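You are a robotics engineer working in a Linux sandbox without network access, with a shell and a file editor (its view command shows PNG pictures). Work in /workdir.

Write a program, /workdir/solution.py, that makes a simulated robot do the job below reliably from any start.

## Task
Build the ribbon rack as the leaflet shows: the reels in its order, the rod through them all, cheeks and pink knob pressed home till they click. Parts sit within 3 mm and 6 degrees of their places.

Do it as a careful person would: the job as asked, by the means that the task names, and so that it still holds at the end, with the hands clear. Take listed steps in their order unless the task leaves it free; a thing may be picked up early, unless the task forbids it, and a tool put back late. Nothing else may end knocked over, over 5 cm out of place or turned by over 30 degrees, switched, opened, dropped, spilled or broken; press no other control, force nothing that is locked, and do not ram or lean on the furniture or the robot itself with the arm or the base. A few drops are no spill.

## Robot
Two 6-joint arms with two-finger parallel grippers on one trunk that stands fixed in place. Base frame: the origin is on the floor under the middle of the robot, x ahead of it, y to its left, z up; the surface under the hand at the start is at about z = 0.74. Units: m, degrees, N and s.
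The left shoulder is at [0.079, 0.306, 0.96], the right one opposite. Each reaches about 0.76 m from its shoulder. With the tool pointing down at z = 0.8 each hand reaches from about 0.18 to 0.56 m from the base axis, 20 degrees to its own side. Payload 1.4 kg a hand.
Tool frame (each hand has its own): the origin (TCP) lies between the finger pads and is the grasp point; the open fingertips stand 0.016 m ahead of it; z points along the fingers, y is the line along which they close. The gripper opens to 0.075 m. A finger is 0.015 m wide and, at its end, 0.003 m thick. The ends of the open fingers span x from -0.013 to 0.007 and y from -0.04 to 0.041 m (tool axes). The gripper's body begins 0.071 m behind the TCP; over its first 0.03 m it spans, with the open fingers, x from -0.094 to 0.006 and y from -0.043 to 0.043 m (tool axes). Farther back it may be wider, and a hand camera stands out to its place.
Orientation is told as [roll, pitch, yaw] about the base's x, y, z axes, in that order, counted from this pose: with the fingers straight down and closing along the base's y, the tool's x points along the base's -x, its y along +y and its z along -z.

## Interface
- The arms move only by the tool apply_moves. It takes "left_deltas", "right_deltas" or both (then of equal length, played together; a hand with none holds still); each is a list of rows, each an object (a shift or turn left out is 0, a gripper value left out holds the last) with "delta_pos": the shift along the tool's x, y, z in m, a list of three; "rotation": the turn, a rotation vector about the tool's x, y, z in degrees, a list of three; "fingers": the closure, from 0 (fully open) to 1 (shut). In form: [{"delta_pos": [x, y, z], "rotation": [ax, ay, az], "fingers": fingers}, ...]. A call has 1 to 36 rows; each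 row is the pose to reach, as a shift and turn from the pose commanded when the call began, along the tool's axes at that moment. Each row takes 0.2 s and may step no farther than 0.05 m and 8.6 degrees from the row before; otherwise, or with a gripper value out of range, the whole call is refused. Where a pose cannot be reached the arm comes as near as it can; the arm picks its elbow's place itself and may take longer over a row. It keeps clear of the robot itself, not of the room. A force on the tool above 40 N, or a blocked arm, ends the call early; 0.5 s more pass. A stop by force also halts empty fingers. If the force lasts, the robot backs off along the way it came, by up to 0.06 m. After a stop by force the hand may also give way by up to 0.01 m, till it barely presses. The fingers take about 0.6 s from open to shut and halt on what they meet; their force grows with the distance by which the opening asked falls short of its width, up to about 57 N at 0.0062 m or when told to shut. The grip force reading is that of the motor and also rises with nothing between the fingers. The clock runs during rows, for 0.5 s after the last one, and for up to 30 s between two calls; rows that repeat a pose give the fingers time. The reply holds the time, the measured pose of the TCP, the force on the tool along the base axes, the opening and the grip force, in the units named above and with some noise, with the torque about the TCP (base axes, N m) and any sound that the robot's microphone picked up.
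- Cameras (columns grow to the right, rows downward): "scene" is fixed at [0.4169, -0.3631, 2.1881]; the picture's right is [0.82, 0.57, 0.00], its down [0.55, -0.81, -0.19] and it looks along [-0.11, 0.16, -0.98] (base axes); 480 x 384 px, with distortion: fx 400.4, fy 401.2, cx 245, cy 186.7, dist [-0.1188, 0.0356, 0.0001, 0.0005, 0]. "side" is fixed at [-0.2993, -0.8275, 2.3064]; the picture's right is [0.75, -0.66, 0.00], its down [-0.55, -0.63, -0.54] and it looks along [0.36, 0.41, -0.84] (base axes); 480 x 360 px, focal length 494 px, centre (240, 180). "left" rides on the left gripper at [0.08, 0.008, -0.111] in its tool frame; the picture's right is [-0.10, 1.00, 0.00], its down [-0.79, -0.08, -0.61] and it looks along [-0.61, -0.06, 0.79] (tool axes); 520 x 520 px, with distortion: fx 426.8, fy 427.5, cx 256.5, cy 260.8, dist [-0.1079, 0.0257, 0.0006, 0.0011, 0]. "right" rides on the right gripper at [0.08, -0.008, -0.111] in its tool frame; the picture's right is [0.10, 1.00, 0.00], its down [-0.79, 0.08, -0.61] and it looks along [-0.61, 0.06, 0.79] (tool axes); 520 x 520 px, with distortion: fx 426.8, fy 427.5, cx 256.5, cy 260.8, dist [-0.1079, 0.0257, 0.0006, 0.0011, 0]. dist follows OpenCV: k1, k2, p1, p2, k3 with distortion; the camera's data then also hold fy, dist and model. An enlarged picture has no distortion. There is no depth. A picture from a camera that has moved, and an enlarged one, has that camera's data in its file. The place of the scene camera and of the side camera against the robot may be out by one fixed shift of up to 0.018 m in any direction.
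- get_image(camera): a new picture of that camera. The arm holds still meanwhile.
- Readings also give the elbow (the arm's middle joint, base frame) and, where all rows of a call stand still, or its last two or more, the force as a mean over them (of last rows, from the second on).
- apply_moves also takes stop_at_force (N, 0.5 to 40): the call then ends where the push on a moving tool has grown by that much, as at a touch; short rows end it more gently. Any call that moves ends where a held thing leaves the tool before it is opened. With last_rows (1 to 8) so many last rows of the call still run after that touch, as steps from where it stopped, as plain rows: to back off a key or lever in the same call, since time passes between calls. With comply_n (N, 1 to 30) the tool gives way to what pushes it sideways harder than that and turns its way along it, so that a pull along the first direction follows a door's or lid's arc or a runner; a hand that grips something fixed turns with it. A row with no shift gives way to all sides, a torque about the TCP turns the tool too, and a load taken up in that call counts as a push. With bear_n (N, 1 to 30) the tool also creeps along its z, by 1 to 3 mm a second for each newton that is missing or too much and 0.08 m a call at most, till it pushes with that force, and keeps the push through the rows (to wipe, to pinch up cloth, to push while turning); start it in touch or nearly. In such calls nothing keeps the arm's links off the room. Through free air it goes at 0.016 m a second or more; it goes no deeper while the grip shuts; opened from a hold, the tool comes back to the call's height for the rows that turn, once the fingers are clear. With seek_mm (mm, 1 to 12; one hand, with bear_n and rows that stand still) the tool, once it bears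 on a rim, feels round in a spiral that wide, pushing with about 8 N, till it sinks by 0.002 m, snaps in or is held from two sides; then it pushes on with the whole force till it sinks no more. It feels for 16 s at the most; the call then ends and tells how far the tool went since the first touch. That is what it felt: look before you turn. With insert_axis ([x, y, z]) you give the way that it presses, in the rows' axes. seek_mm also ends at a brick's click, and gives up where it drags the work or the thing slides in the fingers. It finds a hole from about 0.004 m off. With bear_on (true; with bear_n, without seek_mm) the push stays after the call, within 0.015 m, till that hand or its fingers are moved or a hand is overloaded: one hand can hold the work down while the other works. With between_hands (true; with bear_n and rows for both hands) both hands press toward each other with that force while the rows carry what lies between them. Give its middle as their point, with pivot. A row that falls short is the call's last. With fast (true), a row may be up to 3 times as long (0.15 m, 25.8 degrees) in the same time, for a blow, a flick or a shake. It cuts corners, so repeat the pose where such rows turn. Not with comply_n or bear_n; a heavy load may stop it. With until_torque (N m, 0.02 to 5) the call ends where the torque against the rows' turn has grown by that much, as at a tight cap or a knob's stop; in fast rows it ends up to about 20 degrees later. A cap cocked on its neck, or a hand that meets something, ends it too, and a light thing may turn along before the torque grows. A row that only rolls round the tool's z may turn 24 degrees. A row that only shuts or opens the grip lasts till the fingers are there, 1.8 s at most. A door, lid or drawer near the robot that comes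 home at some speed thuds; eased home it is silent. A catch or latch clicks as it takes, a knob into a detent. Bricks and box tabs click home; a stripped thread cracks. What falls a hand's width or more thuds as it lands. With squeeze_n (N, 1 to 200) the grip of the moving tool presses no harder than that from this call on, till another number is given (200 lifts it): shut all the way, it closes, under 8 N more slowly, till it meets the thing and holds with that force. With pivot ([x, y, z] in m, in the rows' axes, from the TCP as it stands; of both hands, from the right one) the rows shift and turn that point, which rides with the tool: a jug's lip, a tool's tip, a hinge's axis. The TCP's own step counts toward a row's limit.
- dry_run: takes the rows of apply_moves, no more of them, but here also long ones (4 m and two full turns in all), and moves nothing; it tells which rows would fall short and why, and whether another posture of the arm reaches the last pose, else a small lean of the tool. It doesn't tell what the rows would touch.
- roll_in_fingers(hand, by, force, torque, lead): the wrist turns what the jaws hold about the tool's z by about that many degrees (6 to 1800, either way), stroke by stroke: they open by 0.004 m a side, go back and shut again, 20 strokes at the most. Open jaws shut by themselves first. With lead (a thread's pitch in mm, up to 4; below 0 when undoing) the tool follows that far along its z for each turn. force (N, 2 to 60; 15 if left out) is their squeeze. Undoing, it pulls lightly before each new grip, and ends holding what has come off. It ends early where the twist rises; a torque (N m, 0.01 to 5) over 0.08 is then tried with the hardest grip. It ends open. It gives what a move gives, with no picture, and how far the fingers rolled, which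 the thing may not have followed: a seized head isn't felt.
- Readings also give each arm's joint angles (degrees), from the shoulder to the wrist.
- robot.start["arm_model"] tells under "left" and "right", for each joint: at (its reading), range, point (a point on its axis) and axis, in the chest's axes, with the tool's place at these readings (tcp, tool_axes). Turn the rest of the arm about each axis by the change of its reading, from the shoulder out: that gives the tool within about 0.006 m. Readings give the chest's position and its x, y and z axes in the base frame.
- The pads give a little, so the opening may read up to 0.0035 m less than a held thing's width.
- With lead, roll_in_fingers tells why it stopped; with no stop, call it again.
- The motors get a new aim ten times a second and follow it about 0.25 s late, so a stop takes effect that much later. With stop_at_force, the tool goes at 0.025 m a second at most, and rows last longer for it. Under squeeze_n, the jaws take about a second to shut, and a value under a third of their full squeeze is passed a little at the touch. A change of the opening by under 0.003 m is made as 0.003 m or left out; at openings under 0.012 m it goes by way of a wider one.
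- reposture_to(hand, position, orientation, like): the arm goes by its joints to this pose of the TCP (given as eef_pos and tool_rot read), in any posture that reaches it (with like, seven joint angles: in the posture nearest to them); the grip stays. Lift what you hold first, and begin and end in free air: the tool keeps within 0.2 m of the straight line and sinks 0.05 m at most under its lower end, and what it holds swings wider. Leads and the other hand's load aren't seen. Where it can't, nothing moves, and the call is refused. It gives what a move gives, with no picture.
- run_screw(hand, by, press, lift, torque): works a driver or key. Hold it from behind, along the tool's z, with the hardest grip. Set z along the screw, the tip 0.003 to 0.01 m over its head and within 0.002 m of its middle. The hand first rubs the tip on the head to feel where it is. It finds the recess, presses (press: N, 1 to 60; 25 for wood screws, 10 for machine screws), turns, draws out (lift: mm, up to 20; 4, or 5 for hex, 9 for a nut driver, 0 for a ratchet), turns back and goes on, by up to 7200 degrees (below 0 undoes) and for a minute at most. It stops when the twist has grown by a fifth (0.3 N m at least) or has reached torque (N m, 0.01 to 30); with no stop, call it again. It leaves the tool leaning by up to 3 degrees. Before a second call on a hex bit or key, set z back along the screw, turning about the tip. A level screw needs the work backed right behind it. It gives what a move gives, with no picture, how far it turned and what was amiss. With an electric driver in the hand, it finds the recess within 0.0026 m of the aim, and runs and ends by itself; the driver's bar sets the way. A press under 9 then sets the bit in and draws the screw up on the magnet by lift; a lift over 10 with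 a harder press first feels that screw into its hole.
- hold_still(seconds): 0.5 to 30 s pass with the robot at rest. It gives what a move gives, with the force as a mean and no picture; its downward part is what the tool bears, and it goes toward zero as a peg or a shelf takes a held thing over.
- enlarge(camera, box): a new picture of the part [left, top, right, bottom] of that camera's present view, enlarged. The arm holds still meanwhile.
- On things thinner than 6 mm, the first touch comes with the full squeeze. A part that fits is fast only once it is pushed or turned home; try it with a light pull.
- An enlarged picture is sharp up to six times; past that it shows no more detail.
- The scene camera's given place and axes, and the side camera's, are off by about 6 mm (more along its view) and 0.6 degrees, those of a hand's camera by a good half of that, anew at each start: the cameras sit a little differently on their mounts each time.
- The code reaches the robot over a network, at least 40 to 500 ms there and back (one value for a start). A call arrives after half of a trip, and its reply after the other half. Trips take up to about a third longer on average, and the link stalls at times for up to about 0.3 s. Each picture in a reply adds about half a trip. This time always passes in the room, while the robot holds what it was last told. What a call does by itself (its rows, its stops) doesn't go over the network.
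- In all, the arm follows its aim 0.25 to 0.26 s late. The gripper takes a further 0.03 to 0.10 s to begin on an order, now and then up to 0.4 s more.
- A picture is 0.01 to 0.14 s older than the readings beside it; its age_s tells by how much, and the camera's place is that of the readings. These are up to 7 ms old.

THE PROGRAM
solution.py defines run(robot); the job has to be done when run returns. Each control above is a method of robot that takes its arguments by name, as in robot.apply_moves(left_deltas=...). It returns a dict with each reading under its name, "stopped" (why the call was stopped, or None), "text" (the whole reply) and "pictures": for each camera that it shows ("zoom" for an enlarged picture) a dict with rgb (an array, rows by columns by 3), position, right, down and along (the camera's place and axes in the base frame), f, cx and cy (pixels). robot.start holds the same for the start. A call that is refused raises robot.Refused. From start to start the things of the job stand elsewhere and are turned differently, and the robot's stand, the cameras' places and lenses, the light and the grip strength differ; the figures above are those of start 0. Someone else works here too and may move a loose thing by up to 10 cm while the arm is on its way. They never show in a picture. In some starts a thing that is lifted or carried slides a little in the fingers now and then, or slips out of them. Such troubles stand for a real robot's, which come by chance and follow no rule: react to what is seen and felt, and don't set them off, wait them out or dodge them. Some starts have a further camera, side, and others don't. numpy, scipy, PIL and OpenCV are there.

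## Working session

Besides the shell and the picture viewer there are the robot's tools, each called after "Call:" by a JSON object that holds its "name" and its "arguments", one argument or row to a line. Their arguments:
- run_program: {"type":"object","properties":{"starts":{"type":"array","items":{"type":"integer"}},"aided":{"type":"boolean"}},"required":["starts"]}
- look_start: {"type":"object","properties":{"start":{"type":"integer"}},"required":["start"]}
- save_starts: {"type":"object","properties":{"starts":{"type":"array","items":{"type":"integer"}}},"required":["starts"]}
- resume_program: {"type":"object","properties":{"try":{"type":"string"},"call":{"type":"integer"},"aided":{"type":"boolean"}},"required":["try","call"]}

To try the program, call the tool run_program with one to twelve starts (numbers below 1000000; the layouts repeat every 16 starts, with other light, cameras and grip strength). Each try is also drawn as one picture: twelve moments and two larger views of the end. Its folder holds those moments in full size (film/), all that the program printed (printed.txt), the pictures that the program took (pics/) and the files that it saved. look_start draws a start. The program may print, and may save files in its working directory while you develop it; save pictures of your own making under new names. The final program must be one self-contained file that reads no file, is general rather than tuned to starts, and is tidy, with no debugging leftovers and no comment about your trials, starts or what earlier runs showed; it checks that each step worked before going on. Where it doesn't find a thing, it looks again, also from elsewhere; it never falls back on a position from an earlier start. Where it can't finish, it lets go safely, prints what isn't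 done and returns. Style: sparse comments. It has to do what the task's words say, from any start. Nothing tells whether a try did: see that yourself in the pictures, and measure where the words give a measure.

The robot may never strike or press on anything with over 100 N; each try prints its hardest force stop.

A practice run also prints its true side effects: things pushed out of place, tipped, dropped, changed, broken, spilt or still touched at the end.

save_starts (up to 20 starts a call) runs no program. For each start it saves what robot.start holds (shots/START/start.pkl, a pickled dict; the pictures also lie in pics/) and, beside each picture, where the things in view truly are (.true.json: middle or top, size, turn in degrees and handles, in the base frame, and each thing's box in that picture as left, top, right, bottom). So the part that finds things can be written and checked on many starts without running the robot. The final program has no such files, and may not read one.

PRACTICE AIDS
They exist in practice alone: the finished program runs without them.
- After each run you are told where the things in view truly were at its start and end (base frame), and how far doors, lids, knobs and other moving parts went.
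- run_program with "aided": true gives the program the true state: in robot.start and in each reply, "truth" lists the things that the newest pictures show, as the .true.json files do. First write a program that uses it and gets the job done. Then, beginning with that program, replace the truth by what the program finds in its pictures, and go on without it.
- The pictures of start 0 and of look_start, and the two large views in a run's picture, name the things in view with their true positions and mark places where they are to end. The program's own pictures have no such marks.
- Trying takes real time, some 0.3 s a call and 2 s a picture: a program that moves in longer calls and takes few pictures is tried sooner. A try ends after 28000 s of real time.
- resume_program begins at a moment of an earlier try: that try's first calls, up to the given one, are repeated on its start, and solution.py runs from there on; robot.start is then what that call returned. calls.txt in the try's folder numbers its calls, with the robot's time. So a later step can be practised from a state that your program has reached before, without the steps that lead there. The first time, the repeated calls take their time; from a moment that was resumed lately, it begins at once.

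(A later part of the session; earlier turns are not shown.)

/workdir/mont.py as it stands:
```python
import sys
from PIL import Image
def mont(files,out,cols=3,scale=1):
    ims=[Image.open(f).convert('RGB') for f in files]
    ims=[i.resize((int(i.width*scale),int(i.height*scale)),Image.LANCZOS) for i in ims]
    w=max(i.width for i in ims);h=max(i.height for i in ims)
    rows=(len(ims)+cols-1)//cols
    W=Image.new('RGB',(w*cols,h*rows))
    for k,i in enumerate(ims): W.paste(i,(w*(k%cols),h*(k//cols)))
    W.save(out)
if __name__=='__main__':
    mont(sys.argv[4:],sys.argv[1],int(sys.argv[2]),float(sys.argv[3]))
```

```bash
cd /workdir/runs; grep -v -E "lag |corner" 034_start64/out.txt | cut -c1-170 | head -120
```

```text
[2] candidate base 78 [ 437. -160.] 0
[2]       ~scene: base=0.86 moved [-2.5  2.8  9.5  0.1 -0.1 -0.4] 0.1s
[3]       ~scene: base=0.91 moved [ 2.  -2.2 -7.1 -0.4  0.6 -0. ] 0.1s
[4] candidate frame board 84 [410. 194.] -12
[4]       ~scene: frame board=0.96 right cheek=0.93 left cheek=0.81 rod=0.99 moved [ 1.4 -1.8 -4.4 -0.4 -0.1 -0.5] 0.1s
[5]       ~scene: frame board=0.92 right cheek=0.92 left cheek=0.92 rod=0.98 knob=1.00 moved [-1.  -0.3  3.   0.2  0.3 -0. ] 0.1s
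[6] candidate reel board 64 [ 401. -484.] 0
[6]       ~scene: reel board=0.85 moved [ 1.2 13.5 -0.9  0.1 -0.  -3.2] 0.1s
[7]       ~scene: reel board=0.93 red reel=0.90 yellow reel=0.89 green reel=0.93 blue reel=1.00 purple reel=0.87 moved [-0.1  1.  -0.3  0.   0.  -0.1] 0.3s
[8]       ~left: left=0.64 moved [-1.   5.2 -3.  -0.3 -0.2 -0.3] 0.2s
[9]       ~right: right=0.70 moved [-3.  -0.8  5.5  0.2 -0.   0.2] 0.2s
[9] station 244 16.9 25.0 -> 8.0 inf 22.7 [ 443.7 -154.1] -1 [368.7 -79.1] -30
[9] handle right 4.0 yaw -1 lean 15 slope 0
[10] SHIFT base 55.9 269.9
[11]       ~right: base=0.20 moved [ 0.1 -0.  -0.  -0.  -0.   0. ] 0.4s
[11]       ~right: base=0.74 moved [ 15.5  51.3  -2.8  -2.    0.2 -11.8] 0.4s
[11]       ~right: base=0.62 moved [ 8.6  0.1  0.  -0.1  0.1 -0. ] 0.2s
[11]       ~right: base=0.43 moved [ 2.1  0.3 -0.   0.  -0.  -0. ] 0.2s
[11]       ~right: base=0.46 moved [ 4.1  1.2 -0.   0.   0.   0. ] 0.2s
[11]       ~right: base=0.69 moved [ 8.7  1.1 -0.   0.   0.1 -0. ] 0.2s
[11]   rivals 74.3 [62.3 42.8 46.2 69.4]
[13]       ~right: base=0.92 moved [ 8.3  6.1  0.4  0.3 -0.4  0.3] 0.3s
[13]       ~right: base=0.70 moved [ 0.4  0.1  0.1 -0.1  0.1 -0. ] 0.3s
[13]       ~right: base=0.76 moved [ 0.4  0.1  0.  -0.1  0.1 -0. ] 0.2s
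[13]       ~right: base=0.78 moved [ 0.5  0.  -0.2 -0.1  0.1 -0. ] 0.2s
[13]       ~right: base=0.75 moved [ 0.5  0.  -0.2 -0.1  0.1 -0. ] 0.2s
[13]   rivals 91.6 [69.8 76.  78.  74.8]
[14]   reach [-2.3 -1.2  0.7  0.2 -0.4 -0.1]
[15] grasped base 2.9 [-2.5 -1.9 -0.4  0.3 -0.3  0.2]
[20]       ~right: base=0.93 moved [ 2.  -4.  -1.2 -1.7  2.1 -0.4] 0.2s
[20] drawn [10.1  4.1 -0.9  0.  -0.  -3.7]
[20] route right cheek 15.9 4.9 left yaw -12 lean 10 slope 0 9.8 False
[23]       ~left: frame board=0.94 right cheek=1.00 left cheek=0.84 moved [-0.4 -5.5  8.6  0.6 -0.1 -1.5] 0.3s
[25]       ~left: frame board=0.94 right cheek=1.00 left cheek=0.73 moved [-0.1 -1.2  0.3 -0.  -0.  -0.2] 0.2s
[26]   reach [ 0.8  0.1  0.3  0.3  0.1 -0. ]
[27] grasped right cheek 9.7 [ 0.1  0.1 -1.2  0.3 -0.1 -0. ]
[28] lay right cheek 2.9 [325.6  29.1 774.7] [ 0.7 10.   0. ] yaw -4 lean 10 slope -0
[30]       ~left: base=0.87 moved [-6.1 -7.7  3.  -0.3  0.  -2.4] 0.2s
[30]       ~left: right cheek=0.93 moved [-1.1  0.3  0.2 -0.4 -0.2  0.2] 0.0s
[36]       ~left: right cheek=0.83 moved [-1.1 -0.1  3.   0.  -0.3 -0.1] 0.1s
[36] laid right cheek [-0.2  0.2  0.2  0.  -0.  -0.1]
[36] route right cheek 0.2 0.2 right yaw -5 lean 5 slope 0 9.8 True
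[38] SHIFT right cheek 57.6 160.4
[39]       ~right: right cheek=0.00 moved [-0.  0.  0.  0. -0. -0.] 0.1s
[39]       ~right: right cheek=0.11 moved [-4.3  5.8 -0.1 -0.  -0.  -0. ] 0.1s
[39] SETBACK the right cheek is not where it was
[41] candidate base 80 [383. -91.] -30
[41]       ~scene: base=0.86 moved [-0.   1.   0.  -0.   0.   1.3] 0.1s
[42]       ~scene: base=0.89 moved [ 0.5  0.   0.2 -0.   0.  -0. ] 0.1s
[43] candidate frame board 84 [425. 209.] -12
[43]       ~scene: frame board=0.97 left cheek=0.81 rod=0.99 moved [ 0.3 -1.1 -0.2 -0.   0.  -0.3] 0.1s
[44]       ~scene: frame board=0.93 left cheek=0.86 rod=0.97 knob=1.00 moved [-0.4 -0.1  0.1  0.   0.  -0.1] 0.1s
[45] candidate reel board 63 [ 416. -469.] 0
[45]       ~scene: reel board=0.85 moved [ 0.9 11.8 -0.1  0.   0.  -3. ] 0.1s
[46]       ~scene: reel board=0.93 red reel=0.90 yellow reel=0.90 green reel=0.96 blue reel=0.90 purple reel=0.93 moved [-0.3  0.8 -0.1  0.  -0.  -0. ] 0.3s
[47]       ~left: left=0.64 moved [ 0.  0. -0. -0. -0.  0.] 0.1s
[48]       ~right: right=0.68 moved [ 0.1 -0.  -0.1  0.  -0.  -0. ] 0.1s
[51]       ~left: base=1.00 moved [ 6.5 -1.3  4.8 -0.5 -0.7  0.5] 0.2s
[51]       ~left: right cheek=0.02 moved [-0.  0. -0. -0.  0. -0.] 0.1s
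[51]       ~left: right cheek=0.00 moved [-5.4 14.5  4.8 -0.9 -3.8  0.3] 0.1s
[51]      guess 2 -47 [273.3  47.8 775.3] [-0.5 10.   0. ] [-0. -0. 10.]
[51]       ~left: right cheek=0.52 moved [ 4.  11.4  3.2  2.4 -0.2 -0.7] 0.1s
[51]       ~left: right cheek=0.82 moved [16.1 11.7  7.6  2.1 -0.2 -0.4] 0.1s
[51]      guess 82 -37 [332.1 -72.9 747. ] [ 8.  -4.4  4.1] [-4.7 -8.8 -0.3]
[51]       ~left: right cheek=0.23 moved [ 0.1  0.1 -0.1  0.   0.1  0.1] 0.1s
[51]       ~left: right cheek=0.05 moved [ 2.1 -0.8 -0.4 -0.   0.5 -0. ] 0.1s
[51]      guess 23 -35 [330.2 -40.3 755.9] [-8.1  4.   4.2] [ 4.4  9.  -0.1]
[51]       ~left: right cheek=0.52 moved [  5.7 -13.3  -1.1   3.8  -1.2   0.1] 0.1s
[51]       ~left: right cheek=0.87 moved [ 18.1 -13.   -2.8   3.9  -6.2   0.9] 0.1s
[51]      guess 87 -37 [351.2 -38.2 746.1] [-8.   4.4 -4.1] [4.5 8.9 0.7]
[51]       ~left: right cheek=0.22 moved [-0. -0. -0. -0. -0.  0.] 0.1s
[51]       ~left: right cheek=0.25 moved [-1.6  1.8 -1.2 -0.4 -0.4 -0.1] 0.1s
[51]      guess 22 -31 [327.  -47.4 755.9] [ 8.3 -3.7 -4.2] [-4.4 -9.  -0.6]
[51]       ~left: right cheek=0.56 moved [ 0.7 15.7  1.3 16.7  0.5 -8.9] 0.1s
[51]       ~left: right cheek=0.49 moved [11.4 15.4  8.  17.7 -0.1 -9.9] 0.1s
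[51]      guess 56 -30 [346.6 -27.9 775.7] [ 8.3 -4.8  2.8] [-2.6  1.1  9.6]
[51]       ~left: right cheek=0.15 moved [ 0.4 -0.2 -0.1  0.  -0.1  0. ] 0.1s
[51]       ~left: right cheek=0.53 moved [  7.5 -15.7  -4.5 -21.   -0.   -9.9] 0.1s
[51]      guess 53 -34 [351.  -22.4 770.5] [-8.   4.8 -3.6] [-3.2  1.5  9.3]
[51]       ~left:  moved [ 0.  0. -0.  0.  0. -0.] 0.0s
[51]       ~left:  moved [ 0.1  0.1 -0.  -0.  -0.   0. ] 0.1s
[51]      guess 0 0 [370.5  63.7 745.4] [-0. -0. 10.] [-8.5 -5.3 -0. ]
[51]       ~left:  moved [ 0. -0. -0.  0.  0. -0.] 0.0s
[51]       ~left: right cheek=0.00 moved [ 0.1 -0.1 -0.1 -0.   0.  -0. ] 0.1s
[51]      guess 0 -1 [389.1  75.3 745.4] [-0.  0. 10.] [ 8.5  5.3 -0. ]
[51]       ~left: right cheek=0.52 moved [-4.1 18.4  4.2  0.5  5.  12.5] 0.1s
[51]       ~left: right cheek=0.51 moved [  3.8  18.1 -16.7   7.4  -5.9  16.2] 0.1s
[51]      guess 52 -49 [338.1 -50.7 759.1] [ 8.7 -4.4  2.1] [-4.3 -9.  -0.8]
[51]       ~left: right cheek=0.63 moved [ -1.3 -20.3   1.9   3.8   1.2 -11.9] 0.1s
[51]       ~left: right cheek=0.65 moved [ -0.8 -19.5  -1.2   7.5   9.1 -16.3] 0.1s
[51]      guess 63 -53 [350.5 -27.8 756.8] [-8.5  4.8 -2. ] [ 4.9  8.7 -0.2]
[51]       ~left: right cheek=0.34 moved [ 0.5 -0.1  1.  -0.1  0.   0. ] 0.1s
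[51]       ~left: right cheek=0.59 moved [14.4  1.7  6.2 -9.3  7.9  6. ] 0.1s
[51]      guess 34 0 [382.4 -44.1 768. ] [  0.   0. -10.] [-2.9 -9.6 -0. ]
[51]       ~left: right cheek=0.55 moved [-8.7  4.5  2.9  1.8  9.1 -4.4] 0.1s
[51]       ~left: right cheek=0.49 moved [-8.9  6.5 -2.8  9.5  7.  -2.1] 0.1s
[51]      guess 55 -24 [383.6 -19.1 763.9] [  0.8   0.  -10. ] [4.3 9.  0.4]
[51]       ~left: right cheek=0.42 moved [-1.8  0.9 -0.7  0.  -0.1  0. ] 0.1s
[51]       ~left: right cheek=0.56 moved [ -2.6  16.8  -5.9   1.8  -6.  -16.5] 0.1s
[51]      guess 42 16 [338.8 -28.6 754.4] [ 8.3 -5.5 -0. ] [ 5.5  8.3 -0. ]
[51]       ~left: right cheek=0.20 moved [-1.6 -0.5 -0.3 -0.1 -0.4 -0. ] 0.1s
[51]       ~left: right cheek=0.49 moved [  7.4 -16.    5.1   8.9 -15.1  15.4] 0.1s
[51]      guess 49 -48 [336.  -57.8 763.1] [-8.6  4.3 -2.8] [-3.8 -9.  -2.3]
[51]   close 2 [351.2 -38.2 746.1] [-8.   4.4 -4.1] [4.5 8.9 0.7]
[55]       ~right: base=0.93 moved [ 12.6 -12.3  -0.3  -0.2   0.4   0.3] 0.2s
[55]       ~right: right cheek=0.51 moved [ 1.2  3.9  2.5 -0.3  0.8 -3.3] 0.0s
[55]       ~right: right cheek=0.75 moved [  1.7   0.4   6.1  -0.8   0.2 -11.7] 0.1s
[55]      guess 75 -33 [355.7 -34.7 745.1] [-7.1  3.8 -5.9] [4.3 9.  0.5]
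[55]       ~right: right cheek=0.52 moved [ 3.7  3.3  3.2 -4.1 -7.1 20.9] 0.1s
[55]       ~right: right cheek=0.78 moved [-3.3  2.5 12.4 -5.4 -6.4 21.6] 0.1s
[55]      guess 52 1 [336.7  26.1 758.9] [-1.  -9.9  0.5] [ 9.9 -1.  -1.3]
[55]       ~right: right cheek=0.66 moved [ 1.6  1.4 -1.8 -4.6 -1.6 20.4] 0.1s
[55]       ~right: right cheek=0.75 moved [ 1.8  1.  -5.4 -2.7 -6.8 21.3] 0.1s
[55]      guess 66 -8 [313.3  26.6 756.7] [0.9 9.9 0.6] [-10.    0.9  -0.4]
[55]       ~right: right cheek=0.11 moved [ 0.4 -0.4  0.   0.  -0.2 -0.1] 0.1s
[55]       ~right: right cheek=0.66 moved [  0.8   5.  -12.  -17.4  10.3  35.1] 0.1s
[55]      guess 66 -3 [326.3  25.1 756.5] [-0.8 -9.9 -0.6] [ 9.6 -1.   2.6]
[55]       ~right: right cheek=0.16 moved [-0.9 -0.6 -0.7 -0.1  0.2  0. ] 0.1s
[55]       ~right: right cheek=0.81 moved [  1.9  -3.   -3.3 -15.8   0.1  34.7] 0.1s
[55]      guess 81 -5 [318.7  25.  753.2] [ 1.2  9.9 -0.3] [-9.9  1.2  0.9]
```

View /workdir/runs/034_start64/film.png

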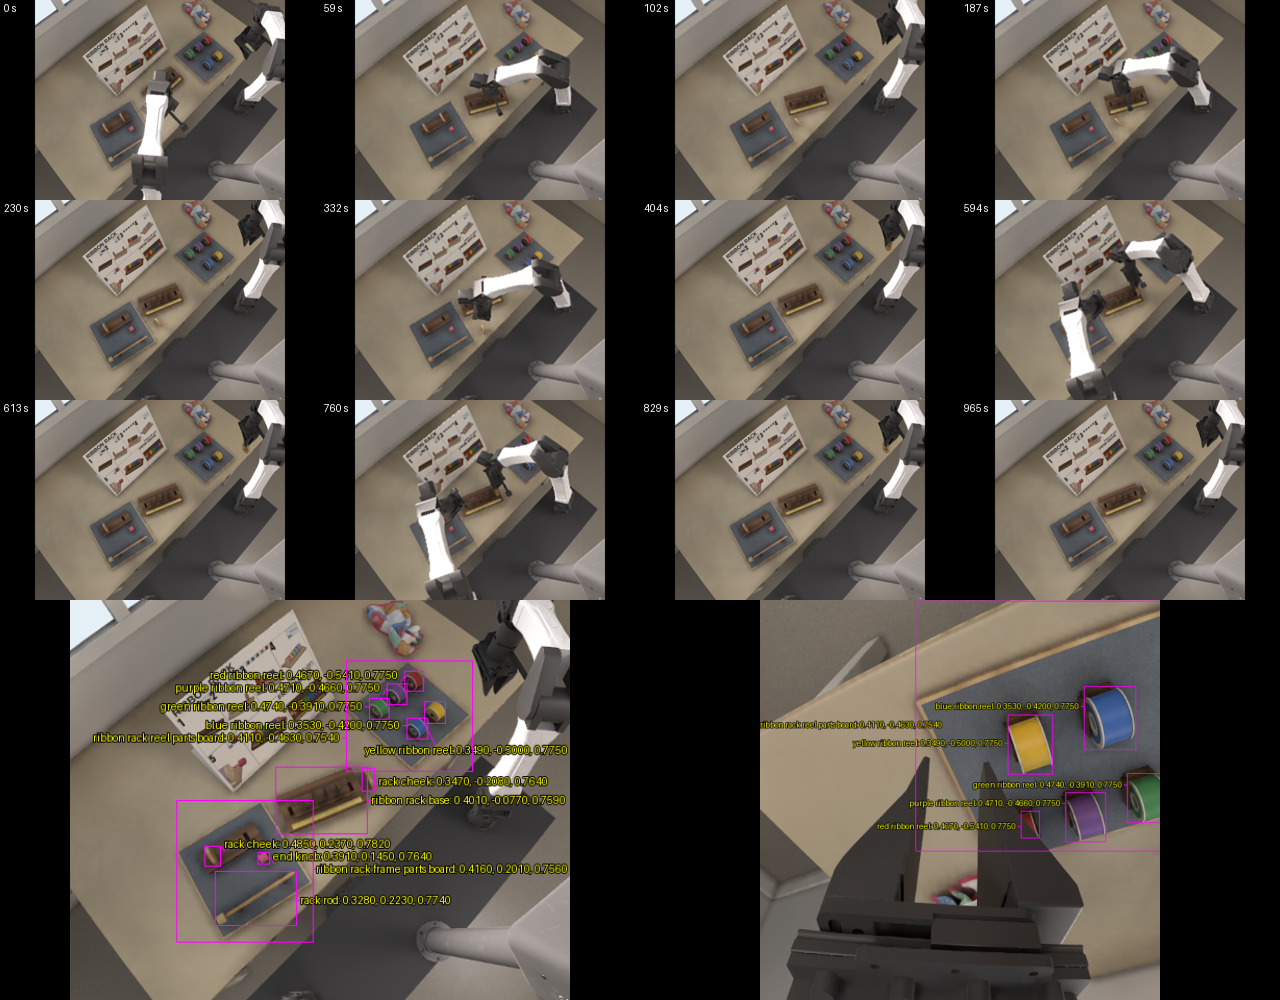

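```bash
cd /workdir/runs; grep -v -E "lag |corner|~" 034_start64/out.txt | cut -c1-150 | sed -n '22,200p' | grep -v guess | head -70; ls 034_start64/clue*; cd ..; python3 mont.py /tmp/a.png 2 0.6 runs/034_start64/clue_0*.jpg
```

```text
[45] candidate reel board 63 [ 416. -469.] 0
[51]   close 2 [351.2 -38.2 746.1] [-8.   4.4 -4.1] [4.5 8.9 0.7]
[55]   close 5 [317.8  30.4 758.5] [ -0.9 -10.   -0.2] [-9.9  0.9 -0.9]
[55]   found table [317.8  30.4 758.5] [ -0.9 -10.   -0.2] [-9.9  0.9 -0.9]
[55] station 147 12.2 inf -> 8.3 30.9 24.9 [384.3 -95.6] -28 [409.3 -70.6] -20
[55] handle right 1.1 yaw -28 lean 10 slope -0
[60]   reach [ 0.5 -0.5 -0.1  0.1  0.3  0.1]
[61] grasped base 2.9 [-0.2 -0.4 -1.4  0.  -0.   0. ]
[66] drawn [-0.6 -5.1  0.1 -0.  -0.  -0.9]
[66] route right cheek 10.2 10.2 right yaw 174 lean -40 slope -1 9.8 True
[69]   ! ["right hand out of reach, approached as far as the arm can: row 3 (row 3: the arm would meet the robot's body; short by 0.007 m and 1.0 degr
[70] SETBACK a pose was out of reach
[73] candidate base 78 [404. -76.] -24
[75] candidate frame board 84 [419. 203.] -12
[77] candidate reel board 63 [ 413. -475.] 0
[80] station 122 12.0 32.3 -> 12.0 32.3 24.0 [404.6 -76.1] -22 [404.6 -76.1] -22
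[80] route right cheek 25.8 13.2 left yaw -5 lean -3 slope 1 9.8 False
[85]   reach [-0.2 -2.1  1.6 -0.1 -0.1  0.2]
[86] grasped right cheek 9.4 [-2.3 -1.1  0.2  0.1 -0.2 -0.2]
[87] lay right cheek 10.8 [274.1  36.8 757.8] [-4.7 -8.8  0. ] yaw -28 lean -10 slope -0
[95] laid right cheek [-0.1  1.1  1.3  1.1  0.  -0. ]
[95] route right cheek 7.8 7.8 right yaw 151 lean -35 slope -0 9.8 True
[98]   ! ["right hand out of reach, approached as far as the arm can: row 9 (row 9: the arm would meet the robot's body; short by 0.021 m and 5.0 degr
[99] SETBACK a pose was out of reach
[102] candidate base 78 [404. -76.] -24
[104] candidate frame board 84 [419. 203.] -12
[106] candidate reel board 63 [ 413. -475.] 0
[109] station 164 12.0 31.3 -> 12.0 31.3 23.7 [404.7 -77.2] -22 [404.7 -77.2] -22
[109] route right cheek 22.0 12.8 right yaw 151 lean 15 slope -0 9.8 False
[115]   reach [ 1.   0.   0.2  0.2 -0.2  0. ]
[116] grasped right cheek 9.0 [ 0.5 -0.5 -1.1  0.2 -0.2 -0. ]
[117] lay right cheek 10.6 [ 293.  -214.4  757.9] [-9.4 -3.5  0. ] yaw 111 lean 15 slope -0
[125] laid right cheek [-0.   2.3  6.5  0.6  0.   0. ]
[125] route right cheek 7.2 7.2 right yaw 110 lean -35 slope 0 9.8 True
[130]   reach [-1.4 -3.2 -0.7  0.2 -0.2 -0. ]
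[133]   reach [ 0.7  0.7  0.7 -0.4  0.   0.1]
[134] grasped right cheek 9.4 [-0.4 -0.  -0.9  0.  -0.1 -0.1]
[138]   rivals 91.8 [81.2 80.3 86.7 76. ]
[138] SETBACK the right cheek does not sit in the fingers
[142] candidate base 78 [407. -76.] -24
[144] candidate frame board 83 [422. 203.] -12
[146] candidate reel board 64 [ 419. -475.] 0
[148] lay right cheek 4.5 [ 362.5 -553.6  783.2] [3.7 9.3 0. ] yaw -21 lean 55 slope -0
[156] laid right cheek [-8.5 -2.3 -0.  -0.   0.   3.5]
[156] route right cheek 0.0 0.0 right yaw -18 lean 15 slope -0 9.8 True
[161]   reach [-1.1 -0.5 -0.3  0.2 -0.2 -0. ]
[162] grasped right cheek 9.0 [-1.6 -0.1 -1.1  0.  -0.3 -0. ]
[165]   rivals 66.0 [48.2 56.2 53.9 44.3]
[172]   hover [-0.3 -2.4  1.2  0.1  1.1 -0.4]
[177]   fed [  1.6   3.6  12.1   0.3 -17.1   1. ]
[181]   hover [-2.1 -0.9 -0.9 -0.1 -4.7  0.5]
[186]   fed [ 4.3  6.  18.4  0.1 -6.5  0.4]
[190]   hover [-4.1 -0.7  0.8 -0.3 -0.6  0.5]
[195]   fed [-5.9 -4.6  9.1 -1.6  0.8  0.3]
[199]   hover [-4.2 -0.7  0.9 -0.1  0.6  0.8]
[204]   fed [-19.6 -12.3  10.   -3.7   4.1   0.6]
[208]   hover [-5.4 -1.2  1.5 -0.5  0.9  0.5]
[213]   fed [-18.8  -8.4   9.4  -2.5   4.2   0.3]
[217]   hover [-6.1 -1.4  1.1 -0.3  1.1  0.5]
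[221]   hover [-1.8  0.6  1.2  0.1 -0.   0.4]
[226]   fed [-4.  -3.7  7.  -1.4 -1.5  0.5]
[227] SETBACK the right cheek does not enter its slot
[231] candidate base 78 [404. -76.] -24
[233] candidate frame board 83 [422. 206.] -12
[235] candidate reel board 63 [ 416. -472.] 0
[237] lay right cheek 4.2 [ 342.9 -353.8  785. ] [-4.8  8.8  0. ] yaw 29 lean -15 slope 0
[245] laid right cheek [-4.9 -2.9 -0.3  0.  -0.   0.9]
[245] route right cheek 0.0 0.0 right yaw 30 lean 15 slope 0 9.8 True
[250]   reach [-0.3  1.5  0.1 -0.3  0.2 -0.2]
[251] grasped right cheek 9.4 [-0.9  1.2 -0.5 -0.3  0.  -0.2]
034_start64/clue_051.jpg
034_start64/clue_055.jpg
```

View /tmp/a.png

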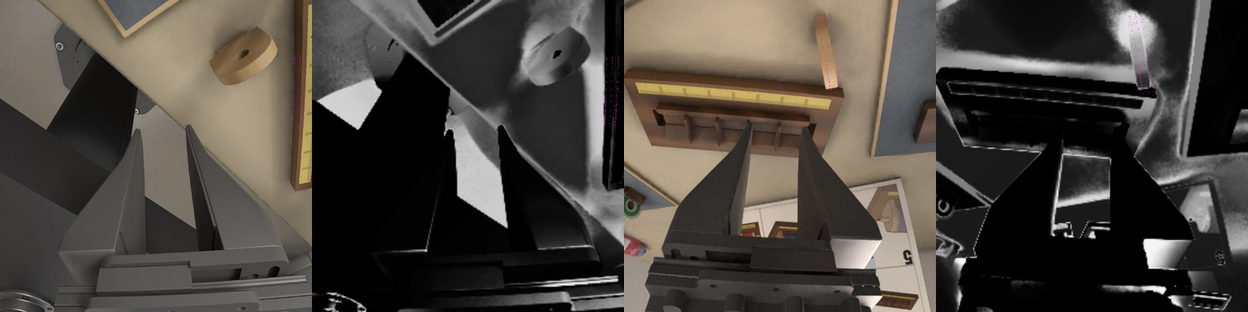

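```bash
cd /workdir/runs; f() { awk -F'[][]' -v a=$2 -v b=$3 '$2>=a && $2<=b' 034_start$1/out.txt | grep -v -E "lag |corner|guess" | cut -c1-160; }; echo 61a; f 61 10 26 | head -40; echo 61b; f 61 305 320 | tail -12; echo 62; f 62 278 291 | tail -12; echo 63; f 63 288 296 | tail -12
```

```text
61a
[10] SHIFT frame board 61.4 105.8
[11]       ~left: frame board=0.04 right cheek=0.02 moved [ 0.   0.1 -0.   0.  -0.  -0. ] 0.3s
[11]       ~left: frame board=0.08 right cheek=0.65 moved [-23.5  35.9  14.1   2.4   0.3   2.6] 0.3s
[13]       ~left: frame board=0.05 right cheek=0.29 left cheek=0.00 moved [-0.  0. -0. -0. -0. -0.] 0.2s
[13]       ~left: frame board=0.03 right cheek=0.44 left cheek=0.00 moved [ 0.  0. -0.  0. -0. -0.] 0.2s
[13] SETBACK the frame board is not where it was
[15] candidate base 83 [416.  74.] 0
[15]       ~scene: base=0.83 moved [-1.4  0.5  0.   0.  -0.   2.3] 0.0s
[16]       ~scene: base=0.75 moved [0.  0.  0.1 0.  0.  0. ] 0.0s
[17] candidate frame board 84 [371. 401.] 12
[17]       ~scene: frame board=0.90 right cheek=0.86 left cheek=0.57 rod=0.95 moved [ 1.3  3.3 -0.2 -0.   0.   0.4] 0.1s
[18]       ~scene: frame board=0.89 right cheek=0.87 left cheek=0.94 rod=0.99 knob=1.00 moved [ 0.2 -0.6  0.  -0.  -0.   0. ] 0.2s
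[19] candidate reel board 79 [ 362. -247.] 0
[19]       ~scene: reel board=0.96 red reel=0.90 green reel=1.00 moved [ 2.6  4.9 -0.2  0.  -0.  -2.6] 0.1s
[20]       ~scene: reel board=0.88 red reel=0.95 yellow reel=0.98 green reel=1.00 blue reel=1.00 purple reel=0.96 moved [ 0.7  0.6 -0.   0.   0.   0. ] 0.2s
[21]       ~left: left=0.72 moved [ 0.1  0.  -0.1 -0.   0.   0. ] 0.1s
[22]       ~right: right=0.76 moved [-0. -0.  0.  0.  0. -0.] 0.1s
[22] station 240 0.1 34.6 -> 0.1 34.6 27.0 [413.4  76.1] 2 [413.4  76.1] 2
[22] route right cheek 0.1 0.1 left yaw 12 lean 20 slope 0 9.8 True
[24]       ~left: frame board=0.49 right cheek=0.01 left cheek=0.05 moved [ -7.7   6.8 -13.2  -1.1   3.7  -2. ] 0.4s
[24]       ~left: frame board=0.53 right cheek=0.01 left cheek=0.06 moved [ -7.9  -3.1 -13.   -2.7   3.8  -3.4] 0.3s
[24] SETBACK the right cheek is not where it was
[26] candidate base 83 [413.  77.] 0
[26]       ~scene: base=0.83 moved [ 0.3 -1.   0.   0.  -0.   2.3] 0.1s
61b
[315]       ~left: base=0.86 right cheek=0.99 left cheek=0.71 red reel=0.90 yellow reel=0.95 green reel=0.75 blue reel=0.94 purple reel=0.97 moved [ 7.5 -0.4 -2
[315]       ~left: base=0.54 right cheek=0.00 left cheek=0.11 red reel=0.08 yellow reel=0.12 green reel=0.32 blue reel=0.15 purple reel=0.00 moved [0.1 0.  0.  
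[315]       ~left: base=0.66 right cheek=0.03 left cheek=0.00 red reel=0.59 yellow reel=0.34 green reel=0.95 blue reel=0.96 purple reel=0.11 moved [ 0.1 -0.  -0
[315]       ~left: base=0.78 right cheek=0.09 left cheek=0.00 red reel=0.02 yellow reel=0.76 green reel=0.15 blue reel=0.96 purple reel=0.88 moved [ 0.2 -0.1 -0
[315]       ~left: base=0.77 right cheek=0.13 red reel=0.00 yellow reel=0.04 green reel=0.29 blue reel=0.09 purple reel=0.38 moved [ 0.1 -0.  -0.  -0.   0.  -0.
[315]   rivals 86.0 [54.3 65.7 77.6 77.5]
[315] inspect 9.9 7.1 9.0 9.5 7.5 9.4 9.7
[315] route knob 13.7 13.7 left yaw 11 lean 15 slope 0 24 False
[317]       ~left: frame board=0.79 knob=0.99 moved [-1.5 -3.8  0.4  0.2  0.2  0.3] 0.2s
[319]       ~left: frame board=0.75 knob=0.05 moved [ 0.1 -0.8  0.2  0.1  0.  -0.1] 0.2s
[319]       ~left: frame board=0.74 knob=0.31 moved [ 0.1 -0.8  0.2  0.1  0.  -0.1] 0.2s
[319] SETBACK the knob is not where it was
62
[281]   aim [ 2.6 -3.   0.9] [ 2.6 -3.   0.9 -0.1 -0.4 -0.2]
[284]       ~right: base=0.73 right cheek=0.67 red reel=0.82 blue reel=0.67 purple reel=0.64 moved [ 0.8 -0.3 -0.3 -0.1 -0.1 -0.1] 1.1s
[284]       ~right: knob=0.83 moved [-0. -0.  0. -0.  0.  0.] 0.1s
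[284]       ~right: knob=0.84 moved [-0.  -0.1  0.  -0.   0.1  0.1] 0.1s
[284]       ~right: knob=0.85 moved [-0.  -0.1  0.  -0.   0.1  0.1] 0.1s
[284]       ~right: knob=0.86 moved [-0.  -0.2  0.1 -0.   0.1  0.1] 0.1s
[284]   aim [ 0.  -3.  -0.6] [-0.1 -3.  -0.6 -0.1  0.1 -0.4]
[286]       ~right: base=0.75 right cheek=0.61 red reel=0.85 green reel=0.78 blue reel=0.73 purple reel=0.71 moved [ 0.2  0.6  0.2 -0.  -0.1  0.2] 1.1s
[286]   fed [-0.1 -9.4 -0.6 -0.6  0.9 -1.5] [1.8 1.6 0.2 0.1 0.2 0.3]
[290]       ~right: base=0.82 right cheek=0.76 red reel=0.89 yellow reel=1.00 green reel=0.74 blue reel=0.87 purple reel=0.85 knob=0.01 moved [-0.  -1.5  0.4  0
[290]       ~right: base=0.83 right cheek=0.75 red reel=0.89 yellow reel=1.00 green reel=0.74 blue reel=0.87 purple reel=0.86 knob=0.01 moved [-0.  -1.5  0.4  0
[290] SETBACK the knob is not where it was
63
[288]   reach [-0.8 -2.1  0.5  0.5  0.1 -0.1]
[289] grasped rod 22.6 [-1.6 -1.4 -0.2  0.3 -0.2  0. ]
[291]       ~right: base=0.80 right cheek=0.69 red reel=1.00 purple reel=0.73 moved [-0.   0.4 -0.1 -0.   0.1 -0. ] 1.0s
[291]       ~right:  moved [-0. -0.  0. -0.  0. -0.] 0.1s
[292]       ~left: base=0.74 left cheek=0.53 red reel=0.15 purple reel=0.88 moved [-0.6 -1.4  0.4 -0.1  0.1 -0. ] 1.2s
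[292]       ~left: rod=0.73 moved [ 0.1  0.2  0.8 -0.1 -0.  -0.1] 0.1s
[292]   fed -1.0 [-0.2  2.2 -0.   0.   0.1  0.2] base [0.2 0.3 0. ] hand [-4.1  0.1  9. ] [ 43.6  -0.1 -36.7]
[295]       ~right: base=0.42 right cheek=0.52 red reel=0.31 purple reel=0.68 moved [-0.   0.6  0.3  0.1 -0.   0.1] 1.0s
[295]       ~right: base=0.44 right cheek=0.52 red reel=0.30 purple reel=0.68 moved [-0.4  0.8  0.4  0.1 -0.   0.2] 1.0s
[295]       ~right: knob=0.90 moved [ 0.  -0.4  0.1  0.3  0.  -0.1] 0.1s
[295] SETBACK the base is not where it was
```

```bash
cd /workdir; python3 mont.py /tmp/a.png 3 0.55 runs/034_start61/ov_317.jpg runs/034_start61/ov_319.jpg runs/034_start62/ov_286.jpg runs/034_start62/ov_290.jpg runs/034_start63/ov_291.jpg runs/034_start63/ov_295.jpg; cd runs;  f() { awk -F'[][]' -v a=$2 -v b=$3 '$2>=a && $2<=b' 034_start$1/out.txt | grep -v -E "lag |corner|guess|~" | cut -c1-160; }; f 61 319 360 | head -20; f 62 286 364 | head -30
```

```text
[319] SETBACK the knob is not where it was
[321] candidate base 87 [368.   8.] 0
[323] candidate frame board 85 [383. 380.] 12
[325] candidate reel board 74 [ 368. -262.] -6
[330]   close 6 [376.1 383.  758.4] [-5.6  8.3  0. ] [ 0.  0. 10.]
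[332]   close 11 [376.4 382.3 758.1] [-5.6  8.3  0. ] [ 0. -0. 10.]
[332]   found table [376.4 382.3 758.1] [-5.6  8.3  0. ] [ 0. -0. 10.]
[332] station 198 25.9 0.0 -> 25.9 0.0 0.0 [372.    7.1] 0 [372.    7.1] 0
[334] inspect 10.0 6.5 8.7 9.7 6.5 8.7 10.0
[334] route knob 44.2 13.6 left yaw 34 lean 15 slope 0 24 False
[339]   reach [ 0.4  1.  -0.8  0.1  0.  -0.1]
[340] grasped knob 23.2 [-0.4  0.8 -1.7 -0.1 -0.2  0. ]
[341] lay knob 10.1 [481.1 119.8 750.7] [1.4 9.9 0. ] yaw -8 lean 15 slope 0
[349] laid knob [ 8.5 -1.3 -0.1 -0.   0.  -0.4]
[349] route rod inf 15.2 left yaw 102 lean -0 slope 0 24 False
[354]   reach [-1.1 -0.1  0.5 -0.1 -0.  -0.2]
[355] grasped rod 22.2 [-0.8 -0.9 -0.6  0.  -0.1 -0.2]
[356] lay rod 10.1 [438.7 202.4 750.4] [-0.7 10.   0.3] yaw 94 lean 2 slope -0
[286]   fed [-0.1 -9.4 -0.6 -0.6  0.9 -1.5] [1.8 1.6 0.2 0.1 0.2 0.3]
[290] SETBACK the knob is not where it was
[295] candidate base 72 [377. -28.] 6
[297] candidate frame board 88 [437. 320.] 6
[299] candidate reel board 73 [ 401. -310.] 6
[304]   close 4 [ 388.8 -184.7  759.4] [ -0.  -0. -10.] [ 3.   9.5 -0.1]
[306]   close 5 [ 389.1 -183.9  758.2] [ -0.  -0. -10.] [ 3.   9.6 -0. ]
[306]   found table [ 389.1 -183.9  758.2] [ -0.  -0. -10.] [ 3.   9.6 -0. ]
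[306] station 151 13.7 0.0 -> 13.7 0.0 0.0 [374.9 -15.8] 5 [374.9 -15.8] 5
[306] route knob inf 20.7 right yaw 53 lean 15 slope 0 24 False
[308]   ends -8.4 10.035219
[311]   reach [ 1.5  0.1 -1.2  0.  -0.2  0.2]
[312] grasped knob 22.4 [ 1.2 -0.6 -2.1  0.2 -0.1  0.2]
[313] lay knob 18.2 [ 330.7 -212.9  759. ] [  0.   0. -10.] yaw -72 lean 15 slope -0
[321] laid knob [ 1.8 -0.  -0.8  0.   0.6 -0. ]
[321] route knob 14.5 14.5 right yaw 137 lean -45 slope 0 24 True
[324]   ends -9.9 10.001374
[327]   reach [ 0.5 -2.3 -1.1 -0.1 -0.1  0.2]
[328] grasped knob 22.4 [ 1.5 -2.2 -1.5 -0.1  0.   0.3]
[331] regrip rod 1.1 yaw -85 lean 45 slope 0
[336]   reach [-0.6 -0.2 -0.6  0.2 -0.2  0.2]
[337] grasped rod 22.4 [-2.   0.1 -1.1  0.  -0.2  0.3]
[340]   fed -1.0 [-0.1  2.2  0.4 -0.1  0.1  0.3] base [ 0.  -0.5  0. ] hand [-2.6  0.  10.9] [ 40.3  -0.2 -40.3]
[343]   aim [ 1.8 -4.6  0.3] [ 1.7 -4.6  0.4 -0.2 -0.6 -0.4]
[346]   aim [ 0.8 -2.9 -0.3] [ 0.8 -2.9 -0.3 -0.1 -0.3 -0.1]
[348]   fed [ 0.6  0.5  0.9 -0.9 -0.7  0.4] [0.  3.6 0.3 0.2 0.2 0.6]
[349]   press 8 47.0 39.3 [0.2 1.7 1.2] [0.8 4.2 2.4]
[350]   press 11 60.4 51.4 [0.6 1.6 1.3] [1.3 4.5 2.6]
[351]   press 14 73.1 62.7 [0.6 0.8 1.6] [1.7 5.6 2.8]
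[352]   ! ['heard: snap']
```

View /tmp/a.png

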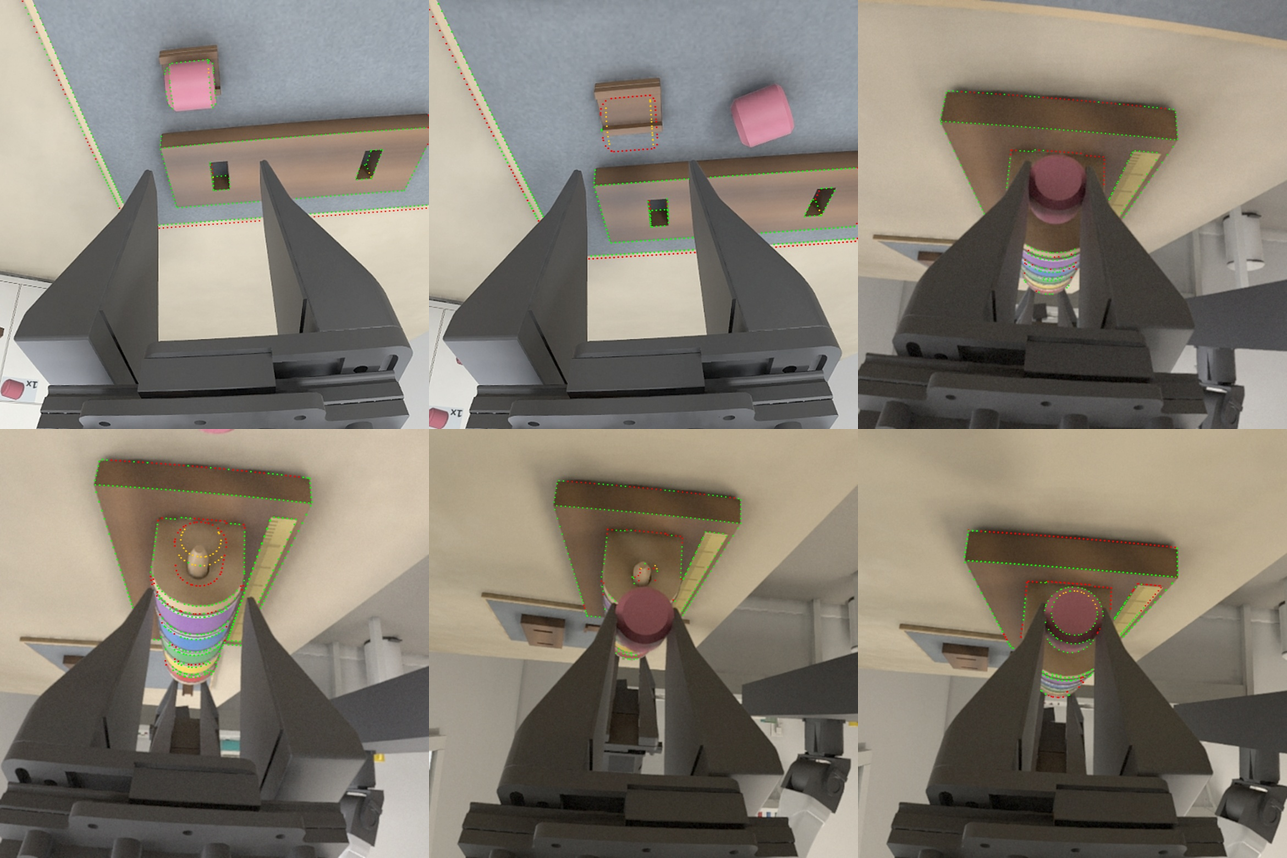

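```bash
cd /workdir/dev; sed -n 1,16p shapes.py; cat see.py | sed -n 1,200p; cat t33.py
```

```text
# ---------------------------------------------------------------- the kit, in mm
# Axes of the base and the boards: x away from the robot, y to the left, z up from the table.
# Every part has its origin on the rod's axis, which is its y.

COLOURS = {'table': (185, 168, 135), 'felt': (92, 100, 110), 'pine': (200, 160, 105), 'walnut': (115, 75, 52),
           'ruler': (215, 195, 100), 'pink': (200, 85, 115), 'card': (200, 195, 180), 'hand': (48, 48, 48),
           'red': (172, 60, 58), 'yellow': (215, 173, 60), 'green': (84, 146, 92), 'blue': (76, 115, 175),
           'purple': (123, 86, 148), 'unknown': (170, 160, 140), 'masked': (128, 128, 128)}
MATERIALS = list(COLOURS)
TONES = np.log(np.array(list(COLOURS.values())) + 8.0)

TABLE_Z = 0.74
ORDER = ['red', 'yellow', 'green', 'blue', 'purple']
AXIS_Z, SLOT_Y, PITCH = 51, 89, 33.9
CRADLES = {'red': (60, -75), 'purple': (60, 0), 'green': (60, 75), 'yellow': (-60, -40), 'blue': (-60, 40)}



# ---------------------------------------------------------------- seeing

class View:
    """A picture with its lens; T is the camera's place as the robot reports it."""

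    def __init__(self, picture, camera=None):
        self.camera = camera
        self.rgb = np.asarray(picture['rgb'])
        self.height, self.width = self.rgb.shape[:2]
        self.f = np.array([picture['f'], picture.get('fy', picture['f'])], float)
        self.c = np.array([picture['cx'], picture['cy']], float) - 0.5
        self.dist = np.array(picture.get('dist', np.zeros(5)), float)
        self.T = pose(picture['position'], square_up(np.array([picture[k] for k in ('right', 'down', 'along')]).T))
        self.smooth = cv2.GaussianBlur(self.rgb.astype(np.float32), (0, 0), 0.8)

    def project(self, points):
        """Pixels of points given in the camera's frame."""
        x, y = np.moveaxis(points[..., :2] / np.maximum(points[..., 2:], 1e-3), -1, 0)
        k1, k2, p1, p2, _ = self.dist
        r2 = np.minimum(x * x + y * y, 1.5)
        gain = 1 + k1 * r2 + k2 * r2 * r2
        return np.stack([x * gain + 2 * p1 * x * y + p2 * (r2 + 2 * x * x),
                         y * gain + 2 * p2 * x * y + p1 * (r2 + 2 * y * y)], -1) * self.f + self.c

    def rays(self, pixels):
        pixels = np.asarray(pixels, float)
        points = np.concatenate([(pixels - self.c) / self.f, np.ones(pixels.shape[:-1] + (1,))], -1)
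        for _ in range(6):
            points[..., :2] += (pixels - self.project(points)) / self.f
        return points / np.linalg.norm(points, axis=-1, keepdims=True)

    def inside(self, pixels, margin=0):
        return ((pixels >= margin) & (pixels <= np.array([self.width, self.height]) - 1 - margin)).all(-1)

    def colours(self, pixels):
        grid = pixels.reshape(len(pixels), -1, 2).astype(np.float32)
        found = cv2.remap(self.smooth, grid[..., 0], grid[..., 1], cv2.INTER_LINEAR, borderMode=cv2.BORDER_REPLICATE)
        return found.reshape(pixels.shape[:-1] + (3,))


def cast(bodies, rays):
    """Depth, normal and material met by rays; bodies are (solids, pose in the camera's frame)."""
    depth, normals = np.full(len(rays), np.inf), np.zeros((len(rays), 3))
    material = np.full(len(rays), MATERIALS.index('unknown'))
    for solids, T in bodies:
        eye, local = inv(T)[:3, 3], rays @ T[:3, :3]
        for solid in solids:
            to = solid.centre - eye
            near = np.flatnonzero(to @ to - (local @ to) ** 2 < solid.radius ** 2)
            if len(near):
                t, normal = solid.cast(eye, local[near])
                first = t < depth[near]
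                hit = near[first]
                depth[hit], normals[hit] = t[first], normal[first] @ T[:3, :3].T
                material[hit] = MATERIALS.index(solid.material)
    return depth, normals, material


def dimmed(tones, share):
    """Logarithmic colours in which brightness, which shadows change, counts for less by this share."""
    return tones - share * (tones @ np.full((3, 1), 1 / 3, np.float32))


def likeness(before, after, change, vague, share):
    """How much the steps between two colours are like the expected ones, from 0 to 1; one row for each edge point."""
    step = dimmed(np.log((after + 8) / (before + 8)), share[:, None, None].astype(np.float32))
    size = np.sqrt(np.einsum('nkc,nkc->nk', step, step))
    match = np.einsum('nkc,nc->nk', step, change.astype(np.float32)) / np.maximum(size, 1e-6)
    size = size * np.where(vague[:, None], 0.7, np.clip((match - 0.1) / 0.6, 0, 1))
    return size ** 2 / (size ** 2 + 0.14 ** 2)


def offset_slopes(view, points, normals):
    n = normals * view.f
    return np.c_[n, -(n * points[:, :2]).sum(1) / points[:, 2]] / points[:, 2:]


class Edges:
    """Points on the edges of one body that should show in a view, with the change of colour across each."""

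    def __init__(self, view, solids, T, others, up, spacing=5):
        self.view = view
        eye = inv(T)[:3, 3]
        ends = np.concatenate([s.outline(eye) for s in solids if s.tracked])
        seen = apply(T, ends)
        ahead = (seen[..., 2] > 0.01).any(1)
        ends, seen = ends[ahead], seen[ahead]
        length = np.linalg.norm(np.cross(seen[:, 0], seen[:, 1]), axis=1) / (seen.mean(1) ** 2).sum(1) * view.f[0]
        total = np.cumsum(np.minimum(length, 4000))
        marks = np.arange(spacing / 2, total[-1] if len(total) else 0, spacing)
        index = np.searchsorted(total, marks)
        part = (total[index] - marks) / np.minimum(length, 4000)[index]
        tangent = ends[index, 1] - ends[index, 0]
        points = ends[index, 0] + tangent * part[:, None]
        seen = apply(T, points)
        keep = view.inside(view.project(seen), -40) & (seen[:, 2] > 0.02)
        self.points, self.tangent, seen = points[keep], tangent[keep], seen[keep]
        pixels, normal = self.place(T)
        reach = np.linalg.norm(seen, axis=1)
        sides = view.rays(pixels + np.array([-0.3, 0.3, -2.5, 2.5])[:, None, None] * normal)
        depth, normals, material = (a.reshape(4, len(pixels), *a.shape[1:])
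                                    for a in cast([(solids, T)] + others, sides.reshape(-1, 3)))
        shade = np.log(0.62 + 0.38 * normals @ up)
        slack = 0.2 * MM + 1.5 * reach / view.f[0]
        behind = (np.minimum(depth, 9) - reach)[:2] * np.maximum(np.abs((normals * sides).sum(2))[:2], 0.06)
        keep = (np.abs(behind) < slack).any(0) & (behind > -2 * slack).all(0)
        flatness = (normals[0] * normals[1]).sum(1) * (material[0] == material[1])
        keep &= flatness < 0.85
        plain = TONES[material]
        keep &= (np.linalg.norm(plain[:2] - plain[2:], axis=2) <= 0.4 * np.linalg.norm(plain[0] - plain[1], axis=1)).all(0)
        keep &= (material != MATERIALS.index('masked')).all(0)
        unknown = (material[:2] == MATERIALS.index('unknown')).any(0)
        hue = np.linalg.norm(dimmed(plain[1] - plain[0], 1), axis=1)
        # Between things of like brightness, shading hides the edge and only the hue shows it.
        by_hue = hue > np.maximum(np.abs((plain[1] - plain[0]).mean(1)) / 0.6, 0.17)
        share = np.where(by_hue, 0.92, np.minimum(3 * hue, 0.7)) * ~unknown
        change = dimmed(plain[1] - plain[0] + ((shade[1] - shade[0]) * (1 - share))[:, None], share[:, None])
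        size = np.linalg.norm(change, axis=1)
        vague = unknown | (flatness > 0.5) | (size < 0.25 - 0.2 * share)
        self.points, self.tangent = self.points[keep], self.tangent[keep]
        self.change = (change / np.maximum(size, 1e-6)[:, None])[keep]
        self.vague, self.share = vague[keep], share[keep]
        self.by_hue = (by_hue & ~vague)[keep]
        self.weight = np.where(material[0] != material[1], 1.0, 0.6)[keep]

    def place(self, T):
        pixels = self.view.project(apply(T, self.points))
        along = self.view.project(apply(T, self.points + 0.01 * self.tangent)) - pixels
        along /= np.maximum(np.linalg.norm(along, axis=1, keepdims=True), 1e-9)
        return pixels, along[:, ::-1] * [-1, 1]

    def match(self, T, reach):
        """For each point: its pixel, its normal, the offset to the nearest fitting edge and that edge's worth."""
        pixels, normal = self.place(T)
        steps = np.arange(-reach - 2, reach + 3)
        line = pixels[:, None] + steps[None, :, None] * normal[:, None]
        side = 1.2 * normal[:, None, ::-1] * [-1, 1]
        colours = sum(self.view.colours(line + k * side) for k in (-1, 0, 1)) / 3
        slope = colours[:, 2:] - colours[:, :-2]
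        hue = np.einsum('nkc,nc->nk', dimmed(slope / (colours.mean(1, keepdims=True) + 8), self.share[:, None, None]), self.change)
        slope = np.where(self.by_hue[:, None], np.maximum(hue, 0), np.linalg.norm(slope, axis=2))
        worth = likeness(colours[:, :-4], colours[:, 4:], self.change, self.vague, self.share)
        left, middle, right = slope[:, :-2], slope[:, 1:-1], slope[:, 2:]
        worth = worth * ((middle >= left) & (middle >= right) & self.view.inside(line[:, 2:-2], 2))
        best = (worth * middle ** 0.5 * np.exp(-(steps[2:-2] / (1.1 * reach)) ** 2)).argmax(1)
        a, b, c, worth = (v[np.arange(len(best)), best] for v in (left, middle, right, worth))
        offset = best - reach + np.clip(0.5 * (c - a) / np.maximum(2 * b - a - c, 1e-6), -0.5, 0.5)
        return pixels, normal, offset, worth

    def slopes(self, T, normal):
        """Change of each point's offset with a small shift and turn of the body."""
        across = offset_slopes(self.view, apply(T, self.points), normal) @ T[:3, :3]
        return np.c_[across, np.cross(self.points, across)]
import os;os.environ['NOOV']='1'
import off
from off import *
off._out=open('/dev/null','w') if not os.environ.get('V') else sys.stdout
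ims=[]
for a in sys.argv[2:]:
    s,ns=a.split(':');run=s if '_' in s else f'032_start{s}'
    for n in map(int,ns.split(',')):
        j,v=state(run,n);part=[p for p in j.parts if p.lost][0];relief=j.relief();t0=time.time()
        h=v.camera.parent;point=apply(h.T,h.mount[:3,3]+(0.34 if part is j.rod else 0.26)*unit([-0.36,0,1]))
        j.recognise(part,[j.clues(v,point,part)],point)
        print(run,n,part.name,'LOST' if part.lost else (round(float(part.support),2),part.parent.name),part.T[:3,3]*1000,part.T[:3,1]*10,part.T[:3,2]*10,round(time.time()-t0,1),file=sys.stdout,flush=True)
        im=off._overlay(v,[] if part.lost else [(j.world.edges(v,part),part.on(v.camera))],1.5)
        c=(v.project(apply(inv(v.camera.T),point if part.lost else apply(part.T,part.middle)))*1.5).astype(int).clip(130,650)
        im=im[c[1]-130:c[1]+130,c[0]-130:c[0]+130].copy();cv2.putText(im,f'{s}:{n}',(3,15),0,.5,(0,0,255));ims.append(im)
    off._logs.clear()
while len(ims)%5: ims.append(0*ims[0])
cv2.imwrite(sys.argv[1],np.vstack([np.hstack(ims[k:k+5]) for k in range(0,len(ims),5)])[...,::-1])
```

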